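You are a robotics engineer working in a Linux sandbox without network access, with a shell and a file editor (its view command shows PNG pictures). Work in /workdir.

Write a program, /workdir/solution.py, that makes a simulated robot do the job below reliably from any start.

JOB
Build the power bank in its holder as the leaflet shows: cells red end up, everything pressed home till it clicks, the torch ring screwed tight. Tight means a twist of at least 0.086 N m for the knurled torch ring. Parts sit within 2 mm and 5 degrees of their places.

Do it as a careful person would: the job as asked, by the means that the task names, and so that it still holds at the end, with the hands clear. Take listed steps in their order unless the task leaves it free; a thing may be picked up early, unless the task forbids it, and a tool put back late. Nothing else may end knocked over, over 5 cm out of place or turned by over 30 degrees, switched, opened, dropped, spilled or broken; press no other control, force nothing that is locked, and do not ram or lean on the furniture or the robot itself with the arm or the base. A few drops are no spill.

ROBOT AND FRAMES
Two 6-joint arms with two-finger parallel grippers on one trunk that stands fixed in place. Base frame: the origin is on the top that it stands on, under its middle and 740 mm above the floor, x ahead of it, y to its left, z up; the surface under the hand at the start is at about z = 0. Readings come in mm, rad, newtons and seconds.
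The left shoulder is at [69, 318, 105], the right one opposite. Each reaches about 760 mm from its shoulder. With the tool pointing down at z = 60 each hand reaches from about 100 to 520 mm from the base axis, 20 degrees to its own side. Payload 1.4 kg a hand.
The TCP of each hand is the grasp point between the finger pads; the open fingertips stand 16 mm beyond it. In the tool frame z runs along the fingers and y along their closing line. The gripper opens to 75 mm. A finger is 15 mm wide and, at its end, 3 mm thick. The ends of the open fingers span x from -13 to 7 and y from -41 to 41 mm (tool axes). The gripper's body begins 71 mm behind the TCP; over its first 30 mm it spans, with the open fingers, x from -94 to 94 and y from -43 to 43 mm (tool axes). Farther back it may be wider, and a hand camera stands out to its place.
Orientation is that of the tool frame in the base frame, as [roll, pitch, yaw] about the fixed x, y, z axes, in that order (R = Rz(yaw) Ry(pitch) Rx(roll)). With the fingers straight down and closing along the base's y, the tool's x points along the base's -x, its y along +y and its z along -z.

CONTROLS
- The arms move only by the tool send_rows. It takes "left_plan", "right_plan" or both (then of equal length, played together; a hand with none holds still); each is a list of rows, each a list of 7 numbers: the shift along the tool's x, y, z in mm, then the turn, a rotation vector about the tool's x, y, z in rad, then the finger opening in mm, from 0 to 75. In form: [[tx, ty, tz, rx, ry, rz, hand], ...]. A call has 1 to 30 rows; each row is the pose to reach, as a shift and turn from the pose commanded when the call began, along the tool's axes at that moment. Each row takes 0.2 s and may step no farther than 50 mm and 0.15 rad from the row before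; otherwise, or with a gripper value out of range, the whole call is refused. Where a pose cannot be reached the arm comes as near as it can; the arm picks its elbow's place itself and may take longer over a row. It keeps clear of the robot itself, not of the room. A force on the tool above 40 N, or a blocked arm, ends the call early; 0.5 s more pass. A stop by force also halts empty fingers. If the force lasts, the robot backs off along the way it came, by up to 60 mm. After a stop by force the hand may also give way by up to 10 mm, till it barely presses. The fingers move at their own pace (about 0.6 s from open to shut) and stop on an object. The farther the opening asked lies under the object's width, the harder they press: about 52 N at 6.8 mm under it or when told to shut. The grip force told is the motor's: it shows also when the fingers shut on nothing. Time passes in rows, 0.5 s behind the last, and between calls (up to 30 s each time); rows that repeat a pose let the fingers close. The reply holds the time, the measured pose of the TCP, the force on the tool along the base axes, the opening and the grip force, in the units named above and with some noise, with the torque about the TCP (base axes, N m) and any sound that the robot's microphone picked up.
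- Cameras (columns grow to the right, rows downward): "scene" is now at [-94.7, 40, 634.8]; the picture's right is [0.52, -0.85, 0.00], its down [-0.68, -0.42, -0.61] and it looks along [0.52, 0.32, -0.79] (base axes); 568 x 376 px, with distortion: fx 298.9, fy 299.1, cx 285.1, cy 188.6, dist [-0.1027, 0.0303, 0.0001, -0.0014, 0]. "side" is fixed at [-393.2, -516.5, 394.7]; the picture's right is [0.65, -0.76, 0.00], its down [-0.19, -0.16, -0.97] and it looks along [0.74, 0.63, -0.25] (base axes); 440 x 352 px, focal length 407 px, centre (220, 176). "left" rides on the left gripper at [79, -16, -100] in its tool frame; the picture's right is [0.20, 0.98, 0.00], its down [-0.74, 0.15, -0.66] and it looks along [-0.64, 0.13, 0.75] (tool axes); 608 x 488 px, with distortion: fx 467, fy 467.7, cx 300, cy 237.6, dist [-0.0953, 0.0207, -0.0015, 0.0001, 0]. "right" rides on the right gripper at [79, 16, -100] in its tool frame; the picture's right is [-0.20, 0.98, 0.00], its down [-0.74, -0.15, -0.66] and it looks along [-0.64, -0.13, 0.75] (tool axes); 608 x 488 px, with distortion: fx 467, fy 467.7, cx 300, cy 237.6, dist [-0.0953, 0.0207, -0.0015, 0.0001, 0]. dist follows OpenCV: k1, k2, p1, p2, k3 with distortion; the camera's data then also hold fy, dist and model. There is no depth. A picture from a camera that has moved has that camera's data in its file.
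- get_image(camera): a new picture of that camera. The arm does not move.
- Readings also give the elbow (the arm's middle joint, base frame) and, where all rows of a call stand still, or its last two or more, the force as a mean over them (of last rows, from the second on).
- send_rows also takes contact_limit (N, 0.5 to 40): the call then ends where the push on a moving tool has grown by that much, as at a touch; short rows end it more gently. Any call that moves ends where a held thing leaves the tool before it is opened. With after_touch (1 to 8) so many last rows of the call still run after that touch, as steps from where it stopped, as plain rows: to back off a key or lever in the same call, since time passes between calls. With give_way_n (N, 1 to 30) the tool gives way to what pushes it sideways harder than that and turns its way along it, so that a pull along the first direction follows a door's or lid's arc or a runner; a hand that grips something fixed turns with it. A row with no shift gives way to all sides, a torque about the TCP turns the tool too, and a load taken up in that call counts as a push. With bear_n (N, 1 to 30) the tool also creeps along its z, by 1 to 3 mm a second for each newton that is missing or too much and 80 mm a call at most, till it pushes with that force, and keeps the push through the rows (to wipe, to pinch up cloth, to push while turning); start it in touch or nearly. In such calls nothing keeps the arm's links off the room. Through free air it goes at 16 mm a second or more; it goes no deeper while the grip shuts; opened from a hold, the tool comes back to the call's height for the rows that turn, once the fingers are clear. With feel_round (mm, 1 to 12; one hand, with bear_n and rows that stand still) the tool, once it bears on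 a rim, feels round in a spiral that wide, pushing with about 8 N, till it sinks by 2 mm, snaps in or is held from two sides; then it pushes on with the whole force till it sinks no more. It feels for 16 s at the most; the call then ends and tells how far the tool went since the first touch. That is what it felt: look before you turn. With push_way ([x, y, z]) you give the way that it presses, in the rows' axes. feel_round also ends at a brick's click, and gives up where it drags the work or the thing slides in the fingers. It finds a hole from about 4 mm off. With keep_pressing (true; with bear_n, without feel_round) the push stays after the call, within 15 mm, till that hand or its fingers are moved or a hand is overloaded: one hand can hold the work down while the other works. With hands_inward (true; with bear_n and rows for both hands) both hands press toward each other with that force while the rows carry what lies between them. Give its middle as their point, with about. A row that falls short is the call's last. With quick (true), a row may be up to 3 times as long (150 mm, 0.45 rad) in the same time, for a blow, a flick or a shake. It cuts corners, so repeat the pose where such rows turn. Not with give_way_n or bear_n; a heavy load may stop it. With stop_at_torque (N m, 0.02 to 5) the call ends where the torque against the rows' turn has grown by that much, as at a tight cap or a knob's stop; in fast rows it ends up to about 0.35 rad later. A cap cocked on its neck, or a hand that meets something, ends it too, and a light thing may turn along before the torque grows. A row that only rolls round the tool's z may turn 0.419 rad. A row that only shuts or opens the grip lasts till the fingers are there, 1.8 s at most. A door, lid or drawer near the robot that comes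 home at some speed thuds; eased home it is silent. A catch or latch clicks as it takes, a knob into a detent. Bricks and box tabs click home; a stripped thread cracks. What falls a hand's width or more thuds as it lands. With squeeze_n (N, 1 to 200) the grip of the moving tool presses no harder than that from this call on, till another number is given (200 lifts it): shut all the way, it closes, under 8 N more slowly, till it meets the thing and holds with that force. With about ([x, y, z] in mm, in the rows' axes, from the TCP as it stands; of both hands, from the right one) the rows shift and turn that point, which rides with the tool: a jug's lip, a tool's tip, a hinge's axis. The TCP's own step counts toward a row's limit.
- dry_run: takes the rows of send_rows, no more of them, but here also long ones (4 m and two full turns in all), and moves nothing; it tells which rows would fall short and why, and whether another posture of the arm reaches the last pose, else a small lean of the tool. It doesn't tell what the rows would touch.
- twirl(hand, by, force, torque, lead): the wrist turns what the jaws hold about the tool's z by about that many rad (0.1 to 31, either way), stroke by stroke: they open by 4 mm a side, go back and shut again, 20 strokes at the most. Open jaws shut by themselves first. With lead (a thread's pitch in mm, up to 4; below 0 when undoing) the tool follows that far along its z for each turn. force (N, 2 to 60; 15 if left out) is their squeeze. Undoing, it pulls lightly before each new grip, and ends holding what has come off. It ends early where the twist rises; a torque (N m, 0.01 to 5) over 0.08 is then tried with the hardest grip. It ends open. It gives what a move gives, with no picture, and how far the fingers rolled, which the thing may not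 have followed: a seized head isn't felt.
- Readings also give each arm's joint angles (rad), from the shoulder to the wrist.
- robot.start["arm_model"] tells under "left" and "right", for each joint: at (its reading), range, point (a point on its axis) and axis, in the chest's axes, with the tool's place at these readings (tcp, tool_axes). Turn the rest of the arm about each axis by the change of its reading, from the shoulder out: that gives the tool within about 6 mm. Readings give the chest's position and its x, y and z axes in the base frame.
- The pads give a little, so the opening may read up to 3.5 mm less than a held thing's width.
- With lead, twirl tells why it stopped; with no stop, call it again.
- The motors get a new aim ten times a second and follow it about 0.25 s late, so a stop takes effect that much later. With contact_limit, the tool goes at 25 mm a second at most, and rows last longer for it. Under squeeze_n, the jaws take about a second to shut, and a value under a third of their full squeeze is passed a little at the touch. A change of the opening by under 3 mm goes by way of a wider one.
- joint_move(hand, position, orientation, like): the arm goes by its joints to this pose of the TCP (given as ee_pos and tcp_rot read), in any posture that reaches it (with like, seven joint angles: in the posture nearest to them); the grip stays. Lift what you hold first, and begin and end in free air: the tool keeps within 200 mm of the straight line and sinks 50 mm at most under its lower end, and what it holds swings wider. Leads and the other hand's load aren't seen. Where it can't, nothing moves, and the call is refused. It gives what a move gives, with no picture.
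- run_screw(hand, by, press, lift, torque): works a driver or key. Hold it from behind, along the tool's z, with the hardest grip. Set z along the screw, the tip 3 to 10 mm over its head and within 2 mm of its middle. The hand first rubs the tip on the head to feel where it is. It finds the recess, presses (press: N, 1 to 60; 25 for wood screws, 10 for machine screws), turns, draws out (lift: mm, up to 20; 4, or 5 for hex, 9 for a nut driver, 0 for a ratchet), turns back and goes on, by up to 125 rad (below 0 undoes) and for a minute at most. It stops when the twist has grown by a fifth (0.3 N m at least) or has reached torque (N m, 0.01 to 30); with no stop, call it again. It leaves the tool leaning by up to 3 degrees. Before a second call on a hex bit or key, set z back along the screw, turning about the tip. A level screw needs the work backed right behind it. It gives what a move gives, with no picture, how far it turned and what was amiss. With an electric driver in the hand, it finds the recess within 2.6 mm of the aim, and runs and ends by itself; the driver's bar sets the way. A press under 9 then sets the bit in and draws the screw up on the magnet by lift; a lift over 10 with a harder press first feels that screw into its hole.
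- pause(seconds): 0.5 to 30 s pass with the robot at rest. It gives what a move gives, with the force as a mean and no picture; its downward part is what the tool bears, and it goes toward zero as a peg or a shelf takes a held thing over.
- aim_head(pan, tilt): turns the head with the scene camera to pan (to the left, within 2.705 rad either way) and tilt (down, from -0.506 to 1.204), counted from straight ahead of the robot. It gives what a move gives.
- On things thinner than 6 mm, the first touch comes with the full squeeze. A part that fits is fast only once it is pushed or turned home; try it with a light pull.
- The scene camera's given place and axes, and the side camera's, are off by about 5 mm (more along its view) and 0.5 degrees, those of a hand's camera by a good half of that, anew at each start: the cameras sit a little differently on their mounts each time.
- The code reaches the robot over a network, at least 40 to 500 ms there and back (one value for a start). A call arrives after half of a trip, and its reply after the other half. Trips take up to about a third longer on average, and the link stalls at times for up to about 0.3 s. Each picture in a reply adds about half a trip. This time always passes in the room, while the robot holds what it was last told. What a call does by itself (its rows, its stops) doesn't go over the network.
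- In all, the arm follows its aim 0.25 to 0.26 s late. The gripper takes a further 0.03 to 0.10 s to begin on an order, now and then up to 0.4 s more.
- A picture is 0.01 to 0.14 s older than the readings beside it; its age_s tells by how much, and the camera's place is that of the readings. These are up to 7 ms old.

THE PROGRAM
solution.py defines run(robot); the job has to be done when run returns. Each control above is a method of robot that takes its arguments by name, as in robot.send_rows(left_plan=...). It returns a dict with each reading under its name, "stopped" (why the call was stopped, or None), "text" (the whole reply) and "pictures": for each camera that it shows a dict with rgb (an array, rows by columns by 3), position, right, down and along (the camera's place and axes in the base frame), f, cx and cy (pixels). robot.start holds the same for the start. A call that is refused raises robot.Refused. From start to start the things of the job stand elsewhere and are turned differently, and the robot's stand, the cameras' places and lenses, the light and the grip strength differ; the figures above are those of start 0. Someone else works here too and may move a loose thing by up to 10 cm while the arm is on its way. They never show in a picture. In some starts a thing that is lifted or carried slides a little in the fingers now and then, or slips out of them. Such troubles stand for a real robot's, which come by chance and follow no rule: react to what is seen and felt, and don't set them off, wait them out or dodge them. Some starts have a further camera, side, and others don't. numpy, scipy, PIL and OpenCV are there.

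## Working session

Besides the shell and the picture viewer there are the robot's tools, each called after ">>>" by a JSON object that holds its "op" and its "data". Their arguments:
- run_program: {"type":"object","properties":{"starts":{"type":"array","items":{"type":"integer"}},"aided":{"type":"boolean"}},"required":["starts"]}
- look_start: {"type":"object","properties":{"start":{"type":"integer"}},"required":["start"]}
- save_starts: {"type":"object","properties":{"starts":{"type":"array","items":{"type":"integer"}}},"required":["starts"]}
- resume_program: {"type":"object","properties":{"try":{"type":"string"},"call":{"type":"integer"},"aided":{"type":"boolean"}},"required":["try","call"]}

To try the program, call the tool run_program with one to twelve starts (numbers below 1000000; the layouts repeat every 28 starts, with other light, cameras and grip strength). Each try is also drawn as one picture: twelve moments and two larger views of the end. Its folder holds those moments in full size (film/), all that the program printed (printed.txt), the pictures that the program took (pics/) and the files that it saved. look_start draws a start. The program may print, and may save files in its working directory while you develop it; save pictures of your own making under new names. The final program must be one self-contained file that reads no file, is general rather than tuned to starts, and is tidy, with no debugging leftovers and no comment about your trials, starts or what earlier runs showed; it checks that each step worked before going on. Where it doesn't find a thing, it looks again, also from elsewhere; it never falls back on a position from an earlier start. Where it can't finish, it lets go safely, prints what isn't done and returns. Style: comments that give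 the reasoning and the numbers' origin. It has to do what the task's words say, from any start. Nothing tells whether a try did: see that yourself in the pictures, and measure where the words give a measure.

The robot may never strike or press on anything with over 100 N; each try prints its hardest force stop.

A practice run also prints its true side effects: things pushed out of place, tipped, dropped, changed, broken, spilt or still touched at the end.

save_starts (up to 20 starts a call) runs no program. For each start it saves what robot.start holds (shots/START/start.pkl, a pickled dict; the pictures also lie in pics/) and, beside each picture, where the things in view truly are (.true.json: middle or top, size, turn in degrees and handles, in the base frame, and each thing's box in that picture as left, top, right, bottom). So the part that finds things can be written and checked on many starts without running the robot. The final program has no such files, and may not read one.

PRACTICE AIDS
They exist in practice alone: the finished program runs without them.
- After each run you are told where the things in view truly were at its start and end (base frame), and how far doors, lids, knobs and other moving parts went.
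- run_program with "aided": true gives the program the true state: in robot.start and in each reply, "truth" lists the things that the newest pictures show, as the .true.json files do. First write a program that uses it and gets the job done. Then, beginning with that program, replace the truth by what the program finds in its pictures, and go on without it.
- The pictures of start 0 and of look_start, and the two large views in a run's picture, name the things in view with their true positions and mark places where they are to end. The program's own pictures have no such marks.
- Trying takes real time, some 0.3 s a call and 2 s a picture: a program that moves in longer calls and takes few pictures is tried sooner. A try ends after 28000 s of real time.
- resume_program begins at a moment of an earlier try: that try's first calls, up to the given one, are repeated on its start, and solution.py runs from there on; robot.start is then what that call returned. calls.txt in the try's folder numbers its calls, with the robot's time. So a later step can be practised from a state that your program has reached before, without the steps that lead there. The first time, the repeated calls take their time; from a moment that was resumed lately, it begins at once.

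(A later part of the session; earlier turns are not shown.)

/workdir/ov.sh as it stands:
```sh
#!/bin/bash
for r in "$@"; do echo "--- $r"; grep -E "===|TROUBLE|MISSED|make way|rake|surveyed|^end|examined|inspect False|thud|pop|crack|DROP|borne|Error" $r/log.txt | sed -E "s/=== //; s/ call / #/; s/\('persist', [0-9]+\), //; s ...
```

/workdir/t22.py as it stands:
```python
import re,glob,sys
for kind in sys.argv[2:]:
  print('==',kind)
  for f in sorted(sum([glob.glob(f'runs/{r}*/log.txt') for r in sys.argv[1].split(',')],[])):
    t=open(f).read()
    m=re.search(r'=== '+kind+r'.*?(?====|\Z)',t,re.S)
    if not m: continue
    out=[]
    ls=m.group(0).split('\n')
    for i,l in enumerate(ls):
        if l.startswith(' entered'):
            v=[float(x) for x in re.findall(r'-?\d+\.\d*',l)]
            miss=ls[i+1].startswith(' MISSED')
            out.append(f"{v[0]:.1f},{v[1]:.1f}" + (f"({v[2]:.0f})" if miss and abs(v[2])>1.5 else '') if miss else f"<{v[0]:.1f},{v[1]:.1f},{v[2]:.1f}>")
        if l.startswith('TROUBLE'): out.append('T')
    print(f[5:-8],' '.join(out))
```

>>> {"op": "run_program", "data": {"starts": [79,23,64,76,58], "aided": true}}

```text
start 79: the program ran to its end; ended at 1354 s after 801 calls; force stops 0; side effects: none; picture: runs/045_start79/film.png
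truly, at the start (base frame, mm): blue contact plate middle [318.0, 231.0, 13.0], turned -85.0 degrees; red contact plate middle [392.0, 234.0, 13.0], turned -89.0 degrees; torch reflector middle [582.0, -287.0, 5.0], turned -154.0 degrees; grey cell spacer middle [212.0, 244.0, 5.0], turned -61.0 degrees; lithium cell middle [192.0, 7.0, 37.0], turned -122.0 degrees; lithium cell middle [171.0, -27.0, 37.0], turned -75.0 degrees; lithium cell middle [150.0, -61.0, 37.0], turned -28.0 degrees; lithium cell middle [129.0, -95.0, 37.0], turned 19.0 degrees; lithium cell middle [251.0, -206.0, 33.0], turned 41.0 degrees; lithium cell middle [472.0, -5.0, 33.0], turned -17.0 degrees; lithium cell middle [500.0, -160.0, 33.0], turned -80.0 degrees; lithium cell middle [347.0, -147.0, 37.0], turned 98.0 degrees; lithium cell middle [347.0, -187.0, 37.0], turned 145.0 degrees; lithium cell middle [426.0, -273.0, 33.0], turned -133.0 degrees; orange cell spacer middle [222.0, 114.0, 8.0], turned 104.0 degrees; power bank board middle [474.0, 294.0, 12.0], turned -34.0 degrees
truly, at the end (base frame, mm): blue contact plate middle [315.0, 30.0, 12.0], turned -90.0 degrees; red contact plate middle [315.0, 31.0, 81.0], turned -90.0 degrees; torch reflector middle [315.0, 30.0, 103.0], turned -67.0 degrees; grey cell spacer middle [315.0, 30.0, 18.0], turned -90.0 degrees; lithium cell middle [325.0, -12.0, 45.0], turned -118.0 degrees; lithium cell middle [326.0, 72.0, 45.0], turned -64.0 degrees; lithium cell middle [304.0, -12.0, 45.0], turned -27.0 degrees; lithium cell middle [305.0, 72.0, 45.0], turned 23.0 degrees; lithium cell middle [251.0, -206.0, 33.0], turned 41.0 degrees; lithium cell middle [472.0, -5.0, 33.0], turned -17.0 degrees; lithium cell middle [500.0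, -160.0, 33.0], turned -80.0 degrees; lithium cell middle [347.0, -147.0, 37.0], turned 98.0 degrees; lithium cell middle [347.0, -187.0, 37.0], turned 145.0 degrees; lithium cell middle [426.0, -273.0, 33.0], turned -133.0 degrees; orange cell spacer middle [315.0, 30.0, 78.0], turned 89.0 degrees; power bank board middle [315.0, 30.0, 90.0], turned -90.0 degrees
Stopped, as a pose is out of reach. Not done: torch ring

start 23: the program ran to its end; ended at 1238 s after 708 calls; force stops 0; side effects: none; picture: runs/045_start23/film.png
truly, at the start (base frame, mm): blue contact plate middle [318.0, 231.0, 13.0], turned -85.0 degrees; red contact plate middle [392.0, 234.0, 13.0], turned -89.0 degrees; torch reflector middle [582.0, -287.0, 5.0], turned -154.0 degrees; grey cell spacer middle [212.0, 244.0, 5.0], turned -61.0 degrees; lithium cell middle [192.0, 7.0, 37.0], turned -122.0 degrees; lithium cell middle [171.0, -27.0, 37.0], turned -75.0 degrees; lithium cell middle [150.0, -61.0, 37.0], turned -28.0 degrees; lithium cell middle [129.0, -95.0, 37.0], turned 19.0 degrees; lithium cell middle [251.0, -206.0, 33.0], turned 41.0 degrees; lithium cell middle [472.0, -5.0, 33.0], turned -17.0 degrees; lithium cell middle [500.0, -160.0, 33.0], turned -80.0 degrees; lithium cell middle [347.0, -147.0, 37.0], turned 98.0 degrees; lithium cell middle [347.0, -187.0, 37.0], turned 145.0 degrees; lithium cell middle [426.0, -273.0, 33.0], turned -133.0 degrees; orange cell spacer middle [222.0, 114.0, 8.0], turned 104.0 degrees; power bank board middle [474.0, 294.0, 12.0], turned -34.0 degrees
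truly, at the end (base frame, mm): blue contact plate middle [315.0, 31.0, 12.0], turned -90.0 degrees; red contact plate middle [315.0, 30.0, 81.0], turned -90.0 degrees; torch reflector middle [315.0, 30.0, 103.0], turned -65.0 degrees; grey cell spacer middle [315.0, 30.0, 18.0], turned -90.0 degrees; lithium cell middle [325.0, -12.0, 45.0], turned -117.0 degrees; lithium cell middle [326.0, 72.0, 45.0], turned -64.0 degrees; lithium cell middle [304.0, -12.0, 45.0], turned -28.0 degrees; lithium cell middle [305.0, 72.0, 45.0], turned 25.0 degrees; lithium cell middle [251.0, -206.0, 33.0], turned 41.0 degrees; lithium cell middle [472.0, -5.0, 33.0], turned -17.0 degrees; lithium cell middle [500.0, -160.0, 33.0], turned -80.0 degrees; lithium cell middle [347.0, -147.0, 37.0], turned 98.0 degrees; lithium cell middle [347.0, -187.0, 37.0], turned 145.0 degrees; lithium cell middle [426.0, -273.0, 33.0], turned -133.0 degrees; orange cell spacer middle [315.0, 30.0, 78.0], turned 90.0 degrees; power bank board middle [315.0, 30.0, 90.0], turned -90.0 degrees
Stopped, as a pose is out of reach. Not done: torch ring

start 64: the program ran to its end; ended at 1384 s after 850 calls; force stops 0; side effects: none; picture: runs/045_start64/film.png
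truly, at the start (base frame, mm): blue contact plate middle [361.0, 530.0, 13.0], turned -88.0 degrees; red contact plate middle [435.0, 530.0, 13.0], turned -92.0 degrees; torch reflector middle [351.0, -10.0, 5.0], turned -121.0 degrees; grey cell spacer middle [187.0, 375.0, 5.0], turned -83.0 degrees; lithium cell middle [263.0, 234.0, 37.0], turned -88.0 degrees; lithium cell middle [265.0, 194.0, 37.0], turned -41.0 degrees; lithium cell middle [266.0, 154.0, 37.0], turned 6.0 degrees; lithium cell middle [194.0, 209.0, 33.0], turned 86.0 degrees; lithium cell middle [212.0, 14.0, 33.0], turned -96.0 degrees; lithium cell middle [399.0, 295.0, 33.0], turned -133.0 degrees; lithium cell middle [437.0, 221.0, 33.0], turned -150.0 degrees; lithium cell middle [328.0, 139.0, 37.0], turned 97.0 degrees; lithium cell middle [327.0, 99.0, 37.0], turned 144.0 degrees; lithium cell middle [431.0, -24.0, 33.0], turned 33.0 degrees; orange cell spacer middle [421.0, 121.0, 8.0], turned -120.0 degrees; power bank board middle [216.0, 515.0, 7.0], turned 58.0 degrees
truly, at the end (base frame, mm): blue contact plate middle [315.0, 329.0, 12.0], turned -90.0 degrees; red contact plate middle [315.0, 330.0, 81.0], turned -90.0 degrees; torch reflector middle [315.0, 330.0, 103.0], turned -120.0 degrees; lithium cell middle [326.0, 372.0, 45.0], turned 6.0 degrees; lithium cell middle [305.0, 372.0, 45.0], turned 47.0 degrees; lithium cell middle [278.0, 452.0, 33.0], turned 6.0 degrees; lithium cell middle [304.0, 288.0, 45.0], turned -163.0 degrees; lithium cell middle [212.0, 14.0, 33.0], turned -96.0 degrees; lithium cell middle [325.0, 288.0, 45.0], turned -87.0 degrees; lithium cell middle [437.0, 221.0, 33.0], turned -150.0 degrees; lithium cell middle [328.0, 139.0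, 37.0], turned 97.0 degrees; lithium cell middle [327.0, 99.0, 37.0], turned 144.0 degrees; lithium cell middle [431.0, -24.0, 33.0], turned 33.0 degrees; orange cell spacer middle [315.0, 330.0, 78.0], turned -90.0 degrees; power bank board middle [315.0, 330.0, 90.0], turned 90.0 degrees; blue metal sleeve middle [315.0, 330.0, 53.0], turned -90.0 degrees
The power bank is built and the torch ring is tight. But a catch was not heard to take.

start 76: the program ran to its end; ended at 1249 s after 739 calls; force stops 0; side effects: none; picture: runs/045_start76/film.png
truly, at the start (base frame, mm): blue contact plate middle [347.0, 116.0, 13.0], turned -74.0 degrees; red contact plate middle [419.0, 135.0, 13.0], turned -78.0 degrees; torch reflector middle [442.0, -296.0, 5.0], turned 102.0 degrees; grey cell spacer middle [179.0, 179.0, 5.0], turned 123.0 degrees; lithium cell middle [252.0, -216.0, 37.0], turned -121.0 degrees; lithium cell middle [231.0, -250.0, 37.0], turned -74.0 degrees; lithium cell middle [210.0, -284.0, 37.0], turned -27.0 degrees; lithium cell middle [189.0, -318.0, 37.0], turned 20.0 degrees; lithium cell middle [311.0, -421.0, 33.0], turned -59.0 degrees; lithium cell middle [374.0, -231.0, 37.0], turned -2.0 degrees; lithium cell middle [516.0, -148.0, 33.0], turned 119.0 degrees; lithium cell middle [365.0, -310.0, 37.0], turned 92.0 degrees; lithium cell middle [360.0, -350.0, 37.0], turned 139.0 degrees; lithium cell middle [356.0, -390.0, 37.0], turned -174.0 degrees; orange cell spacer middle [177.0, 29.0, 8.0], turned 126.0 degrees; power bank board middle [512.0, 117.0, 10.0], turned -165.0 degrees
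truly, at the end (base frame, mm): blue contact plate middle [315.0, -70.0, 12.0], turned -90.0 degrees; torch reflector middle [315.0, -70.0, 103.0], turned 130.0 degrees; grey cell spacer middle [315.0, -70.0, 18.0], turned 90.0 degrees; lithium cell middle [326.0, -28.0, 45.0], turned -56.0 degrees; lithium cell middle [305.0, -28.0, 45.0], turned -1.0 degrees; lithium cell middle [304.0, -112.0, 45.0], turned 56.0 degrees; lithium cell middle [189.0, -318.0, 37.0], turned 20.0 degrees; lithium cell middle [311.0, -421.0, 33.0], turned -59.0 degrees; lithium cell middle [325.0, -112.0, 45.0], turned 75.0 degrees; lithium cell middle [516.0, -148.0, 33.0], turned 119.0 degrees; lithium cell middle [365.0, -310.0, 37.0], turned 92.0 degrees; lithium cell middle [360.0, -350.0, 37.0], turned 139.0 degrees; lithium cell middle [356.0, -390.0, 37.0], turned -174.0 degrees; orange cell spacer middle [315.0, -70.0, 78.0], turned 90.0 degrees; power bank board middle [315.0, -70.0, 90.0], turned -90.0 degrees; blue metal sleeve middle [315.0, -70.0, 53.0], turned 90.0 degrees
The power bank is built and the torch ring is tight. But a catch was not heard to take.

start 58: the program ran to its end; ended at 1576 s after 859 calls; force stops 0; side effects: none; picture: runs/045_start58/film.png
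truly, at the start (base frame, mm): blue contact plate middle [312.0, 569.0, 13.0], turned -72.0 degrees; red contact plate middle [384.0, 589.0, 13.0], turned -76.0 degrees; torch reflector middle [209.0, -44.0, 5.0], turned -111.0 degrees; grey cell spacer middle [92.0, 533.0, 5.0], turned -103.0 degrees; lithium cell middle [130.0, 193.0, 37.0], turned -68.0 degrees; lithium cell middle [145.0, 156.0, 37.0], turned -21.0 degrees; lithium cell middle [160.0, 119.0, 37.0], turned 26.0 degrees; lithium cell middle [175.0, 81.0, 37.0], turned 73.0 degrees; lithium cell middle [355.0, 10.0, 33.0], turned 61.0 degrees; lithium cell middle [445.0, 313.0, 33.0], turned 32.0 degrees; lithium cell middle [444.0, 117.0, 33.0], turned -99.0 degrees; lithium cell middle [315.0, 143.0, 37.0], turned 100.0 degrees; lithium cell middle [317.0, 103.0, 37.0], turned 147.0 degrees; lithium cell middle [318.0, 63.0, 37.0], turned -166.0 degrees; orange cell spacer middle [390.0, 343.0, 8.0], turned -96.0 degrees; power bank board middle [193.0, 471.0, 7.0], turned -4.0 degrees
truly, at the end (base frame, mm): blue contact plate middle [315.0, 329.0, 12.0], turned -90.0 degrees; red contact plate middle [315.0, 330.0, 81.0], turned -90.0 degrees; torch reflector middle [315.0, 330.0, 103.0], turned -105.0 degrees; grey cell spacer middle [315.0, 330.0, 18.0], turned -90.0 degrees; lithium cell middle [130.0, 193.0, 37.0], turned -68.0 degrees; lithium cell middle [304.0, 288.0, 45.0], turned 128.0 degrees; lithium cell middle [497.0, 373.0, 33.0], turned 9.0 degrees; lithium cell middle [175.0, 82.0, 37.0], turned 73.0 degrees; lithium cell middle [355.0, 10.0, 33.0], turned 61.0 degrees; lithium cell middle [326.0, 372.0, 45.0], turned -135.0 degrees; lithium cell middle [444.0, 117.0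, 33.0], turned -99.0 degrees; lithium cell middle [325.0, 288.0, 45.0], turned -108.0 degrees; lithium cell middle [305.0, 372.0, 45.0], turned -56.0 degrees; lithium cell middle [318.0, 63.0, 37.0], turned -166.0 degrees; orange cell spacer middle [315.0, 330.0, 78.0], turned -90.0 degrees; power bank board middle [315.0, 330.0, 90.0], turned 90.0 degrees
The power bank is built and the torch ring is tight. But a catch was not heard to take.
```

```bash
cd /workdir; ./ov.sh runs/045* | sed 's/\[[^]]*\]//g; s/ t [0-9]* #[0-9]*//g' | cut -c1-700; for s in 79 23 64 76 58; do echo "-- $s"; sed -n '/=== blue/,/=== grey/p' runs/045_start$s/log.txt | grep -E "DROP|entered|measure|drag|pressed|TROUB" | cut -c1-130; done; grep -h "out of reach" runs/045*/log.txt | sort | uniq -c | cut -c1-200; python t22.py 045 sleeve torch; grep -h "errors left" runs/045_start79/log.txt runs/045_start23/log.txt
```

```text
--- runs/045_start23
 surveyed |blue|DROP blue 0, 2.2, 0|grey|TROUBLE made up |cell|cell|cell|TROUBLE made up |cell|orange| MISSED|red| MISSED|board|sleeve| inspect False  moved  things 12|cover| make way cover|TROUBLE made up |reflector|torch ring| MISSED| borne   31.5|5xTROUBLE a pose is out of reach [press_again, 2431, press_again, 2148, press, 2134, touch, 2125, above, 996, jo|end 708 calls 1667 s, cpu 96|
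--- runs/045_start58
 surveyed |blue|DROP blue 0, 0.5, 2.5|TROUBLE the fingers missed the blue |grey| # 266 send_rows {heard: pop}|TROUBLE made up |cell|cell|cell|TROUBLE made up |cell|orange|DROP cell | examined lying cell 1.0   , 119.| examined lying cell 1.0   , 119.0, |TROUBLE the fingers missed the lying cell | examined lying cell 1.0   , 119.| MISSED|red|board|sleeve| make way sleeve|cover| MISSED|TROUBLE made up |reflector| MISSED|torch ring| borne   31.5|end 859 calls 1895 s, cpu 119|
--- runs/045_start64
 surveyed |blue|DROP blue 0, 0.5, 2.5|grey|TROUBLE made up |cell|cell|cell|TROUBLE made up |cell|TROUBLE row 7 left hand: the held thing left the tool| examined cell 1.0   , 89.0, 0]|orange|DROP cell | examined lying cell 1.0   , | examined lying cell 1.0   , -| make way lying cell| examined lying cell 1.0   , -1| examined lying cell 1.0   , 0.0, 90]|red|board|sleeve| make way sleeve|cover| MISSED|TROUBLE made up |reflector|torch ring|TROUBLE the torch ring is not where it was | inspect False  moved  things 9|9x MISSED| borne   31.6|end 850 calls 1825 s, cpu 173|
--- runs/045_start76
 surveyed |blue|DROP blue -2, -2, 0|grey| # 159 send_rows {heard: pop}|TROUBLE made up |cell|cell|cell|TROUBLE made up |cell|orange|red|board| make way board|sleeve|cover|TROUBLE made up |reflector| MISSED|torch ring|12x MISSED|TROUBLE the torch ring does not go in | borne   31.1|end 739 calls 1784 s, cpu 94|
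--- runs/045_start79
 surveyed |blue|DROP blue 2.5, 0, 0|grey|TROUBLE made up |cell|cell|cell|TROUBLE made up |cell|orange|red|board|sleeve|2x MISSED|cover|TROUBLE a pose is out of reach | make way cover| MISSED|TROUBLE made up |reflector|torch ring|12x MISSED|TROUBLE the torch ring does not go in |2x MISSED| borne   31.0|5xTROUBLE a pose is out of reach [press_again, 2431, press_again, 2148, press, 2134, touch, 2125, above, 996, jo|end 801 calls 1880 s, cpu 101|
-- 79
DROP blue (2.5, 0, 0)
 entered [-0.51  0.33  1.91  0.23  0.27 -0.08]
 measure blue contact plate 0.99 [ 3.45  0.18  2.96  0.46 -4.67 -0.5 ] [([315.0, 27.0, 16.0], -90.0, 4)]
  drag [-0.38  5.29 -0.  ] [-0.38  5.29 -0.  ]
  drag [-0.38  5.29 -0.  ] [-0.14  4.85  0.  ]
  drag [-0.38  5.29 -0.  ] [-1.03  4.65  0.  ]
  drag [-0.38  5.29 -0.  ] [-1.46  5.06  0.  ]
  drag [-0.38  5.29 -0.  ] [ 0.57 -2.5   0.  ]
 measure blue contact plate 0.81 [-0.96 -0.42  0.49  0.37  0.17  0.25] [([315.0, 31.0, 12.0], -90.0, 0)]
-- 23
DROP blue (0, 2.2, 0)
 entered [ 0.11  0.5  -0.36 -0.17 -0.26 -0.22]
 measure blue contact plate 0.81 [-0.15 -0.9   0.63  0.38  0.19  0.05] [([314.0, 30.0, 12.0], -90.0, 0)]
-- 64
DROP blue (0, 0.5, 2.5)
 entered [ 0.09 -1.25  0.52 -0.41 -0.07 -0.06]
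 entered [-0.01 -0.03  0.68 -0.22  0.06  0.18]
 measure blue contact plate 0.93 [-0.79  1.52  4.37 10.53  0.16  0.3 ] [([314.0, 329.0, 16.0], -90.0, 11)]
  drag [ 3.16  0.89 -0.  ] [ 3.16  0.89 -0.  ]
  drag [ 3.16  0.89 -0.  ] [3.51 0.7  0.  ]
  drag [ 3.16  0.89 -0.  ] [3.74 0.17 0.  ]
  drag [ 3.16  0.89 -0.  ] [ 0.86 -0.16  0.  ]
 measure blue contact plate 0.92 [ 0.22  0.25 -1.14  0.07 -0.37 -0.18] [([315.0, 329.0, 12.0], -90.0, 0)]
-- 76
DROP blue (-2, -2, 0)
 entered [ 0.47  0.16  1.46  0.58  0.09 -0.05]
 measure blue contact plate 0.94 [ 0.66  0.19 -0.16 -0.28 -0.24  0.19] [([315.0, -69.0, 12.0], -90.0, 0)]
-- 58
DROP blue (0, 0.5, 2.5)
 entered [-0.27 -0.56  0.59  0.75 -0.17  0.02]
 measure blue contact plate 0.94 [-0.9   3.36  5.37 10.61  0.46 -0.34] [([312.0, 330.0, 16.0], -90.0, 11)]
  drag [ 5.    1.09 -0.  ] [ 5.    1.09 -0.  ]
  drag [ 5.    1.09 -0.  ] [5.14 1.1  0.  ]
  drag [ 5.    1.09 -0.  ] [5.1  1.17 0.  ]
  drag [ 5.    1.09 -0.  ] [4.83 1.36 0.  ]
  drag [ 5.    1.09 -0.  ] [4.4  1.39 0.  ]
  drag [ 5.    1.09 -0.  ] [1.49 0.22 0.  ]
  drag [ 5.    1.09 -0.  ] [-2.34  0.62  0.  ]
 measure blue contact plate 0.92 [-0.51  2.77  4.81 10.7   0.29 -0.21] [([312.0, 330.0, 16.0], -90.0, 11)]
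  drag [ 4.5   0.62 -0.  ] [ 4.5   0.62 -0.  ]
  drag [ 4.5   0.62 -0.  ] [ 2.92 -0.4   0.  ]
  drag [ 4.5   0.62 -0.  ] [ 2.81 -0.3   0.  ]
  drag [ 4.5   0.62 -0.  ] [2.77 0.15 0.  ]
  drag [ 4.5   0.62 -0.  ] [ 2.67 -0.26  0.  ]
  drag [ 4.5   0.62 -0.  ] [2.37 0.3  0.  ]
  drag [ 4.5   0.62 -0.  ] [2.1  0.28 0.  ]
  drag [ 4.5   0.62 -0.  ] [-2.6 -0.7  0. ]
 measure blue contact plate 0.94 [-0.72  2.31  4.75 10.35  0.27 -0.1 ] [([313.0, 330.0, 16.0], -90.0, 11)]
  drag [ 3.91  0.83 -0.  ] [ 3.91  0.83 -0.  ]
  drag [ 3.91  0.83 -0.  ] [4.2  0.14 0.  ]
  drag [ 3.91  0.83 -0.  ] [2.68 0.86 0.  ]
  drag [ 3.91  0.83 -0.  ] [2.66 0.69 0.  ]
  drag [ 3.91  0.83 -0.  ] [2.28 0.8  0.  ]
  drag [ 3.91  0.83 -0.  ] [1.89 0.72 0.  ]
  drag [ 3.91  0.83 -0.  ] [ 0.68 -0.1   0.  ]
 measure blue contact plate 0.93 [-0.86  2.27  4.88 10.54  0.38 -0.1 ] [([313.0, 330.0, 16.0], -90.0, 11)]
  drag [ 3.91  1.03 -0.  ] [ 3.91  1.03 -0.  ]
  drag [ 3.91  1.03 -0.  ] [4.83 0.96 0.  ]
  drag [ 3.91  1.03 -0.  ] [4.53 1.32 0.  ]
  drag [ 3.91  1.03 -0.  ] [4.36 0.8  0.  ]
  drag [ 3.91  1.03 -0.  ] [3.61 1.79 0.  ]
  drag [ 3.91  1.03 -0.  ] [ 1.29 -0.47  0.  ]
  drag [ 3.91  1.03 -0.  ] [-3.06  2.62  0.  ]
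 measure blue contact plate 0.93 [-0.64  1.94  5.05 10.36  0.45 -0.07] [([313.0, 330.0, 16.0], -90.0, 11)]
  drag [ 3.6   0.84 -0.  ] [ 3.6   0.84 -0.  ]
  drag [ 3.6   0.84 -0.  ] [2.19 0.4  0.  ]
  drag [ 3.6   0.84 -0.  ] [2.22 0.34 0.  ]
  drag [ 3.6   0.84 -0.  ] [ 2.01 -0.13  0.  ]
  drag [ 3.6   0.84 -0.  ] [2.15 0.66 0.  ]
  drag [ 3.6   0.84 -0.  ] [1.84 0.2  0.  ]
  drag [ 3.6   0.84 -0.  ] [-1.33  0.22  0.  ]
 measure blue contact plate 0.94 [-0.64  1.8   5.11 10.58  0.53 -0.06] [([313.0, 330.0, 16.0], -90.0, 11)]
  drag [ 3.43  0.88 -0.  ] [ 3.43  0.88 -0.  ]
  drag [ 3.43  0.88 -0.  ] [3.93 0.93 0.  ]
  drag [ 3.43  0.88 -0.  ] [3.84 1.07 0.  ]
  drag [ 3.43  0.88 -0.  ] [3.66 0.88 0.  ]
  drag [ 3.43  0.88 -0.  ] [1.88 1.34 0.  ]
  drag [ 3.43  0.88 -0.  ] [-0.26 -1.07  0.  ]
 measure blue contact plate 0.94 [-0.7   1.75  5.23 10.42  0.55 -0.03] [([313.0, 330.0, 16.0], -90.0, 11)]
 pressed [ 9.59 -0.19 22.05] to [ 9.79  0.54 15.87] True
 pressed [-32.08   0.93  22.03] to [-32.48   1.87  16.08] True
 pressed [31.23  0.38 21.9 ] to [30.99  1.69 16.02] True
 measure blue contact plate 0.93 [-0.77  1.94  5.1  10.42  0.5  -0.07] [([313.0, 330.0, 16.0], -90.0, 11)]
TROUBLE the fingers missed the blue contact plate [('persist', 2334), ('put_in', 2446), ('put_in', 2261), ('pick', 1781)]
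 measure blue contact plate 0.93 [-0.41 -0.45 -0.22 -0.01 -0.15  0.01] [([316.0, 329.0, 12.0], -90.0, 0)]
 measure blue contact plate 0.93 [-0.47 -0.48 -0.11  0.01 -0.03  0.02] [([316.0, 329.0, 12.0], -90.0, 0)]
     10 TROUBLE a pose is out of reach [('persist', 2334), ('press_again', 2431), ('press_again', 2148), ('press', 2134), ('touch', 2125), ('above', 996), ('joints', 797)]
      1 TROUBLE a pose is out of reach [('persist', 2334), ('put_in', 2446), ('put_in', 2237), ('press_again', 2431), ('press_again', 2148), ('press', 2136), ('push', 1034), ('joints', 797)]
== sleeve
045_start23 <-0.2,0.8,-4.0> <1.2,0.1,-4.1>
045_start58 <0.3,0.9,-5.3> <-0.2,0.5,-3.8>
045_start64 <-0.3,0.8,-4.4> <-0.4,1.2,-3.0>
045_start76 <-0.1,0.2,-4.9> <0.2,-1.2,-3.4>
045_start79 <-1.3,-0.3,-6.2> 0.3,1.1 0.4,-0.6 <1.2,-0.4,-2.8>
== torch
045_start23 0.6,-0.6 <0.9,-0.4,-2.1> T T T T T
045_start58 <0.1,-0.4,-2.2>
045_start64 T -0.1,-0.1 -0.4,-0.5 0.2,0.2 -0.9,-0.3 0.9,-0.5 -0.7,0.5 1.0,0.1 -2.3,-0.5 -0.1,0.6 <-0.1,-1.0,-2.0>
045_start76 -0.2,0.7 -0.4,-0.6 0.4,-0.6 0.9,0.3 -1.1,-0.4 -0.9,0.8 1.3,-0.2 0.4,1.0 -2.0,0.2 -0.3,-1.3 1.8,0.2 1.1,-0.9 T <-0.9,-0.0,-2.7>
045_start79 0.3,-0.1 -0.4,-0.4 0.9,0.2 -0.5,0.1 1.8,-1.2 -0.6,0.1 1.6,0.2 0.3,-1.8 1.2,0.9 -1.4,-0.2 -1.1,1.7 0.2,-1.1 T 0.5,0.7 0.4,0.2 <-1.8,-0.5,-2.3> T T T T T
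errors left [-0.7 -0.2 -0.   1.2 -1.1  0.1  0.4  0.6 -0.3 -1.1  0.5 -1.   0.4  0.4  0.2 -0.3 -0.4 -0.2 -0.1  0.4 -0.4  0.1 -0.2  0.4  2.1  0.6 -0.1 -0.2  0.9  0.1] [316.69  29.97   0.     0.     0.    90.19]
errors left [-0.8 -0.1 -0.   1.3 -1.2 -0.1 -0.4  1.  -0.7 -1.1  0.4 -1.   0.3  0.2  0.1 -0.2 -0.3  0.1 -0.2  0.4 -0.2  0.2 -0.4  0.4 -0.2  0.8  0.7 -0.9  0.   0.6] [311.12  29.76   0.     0.     0.    89.47]
```

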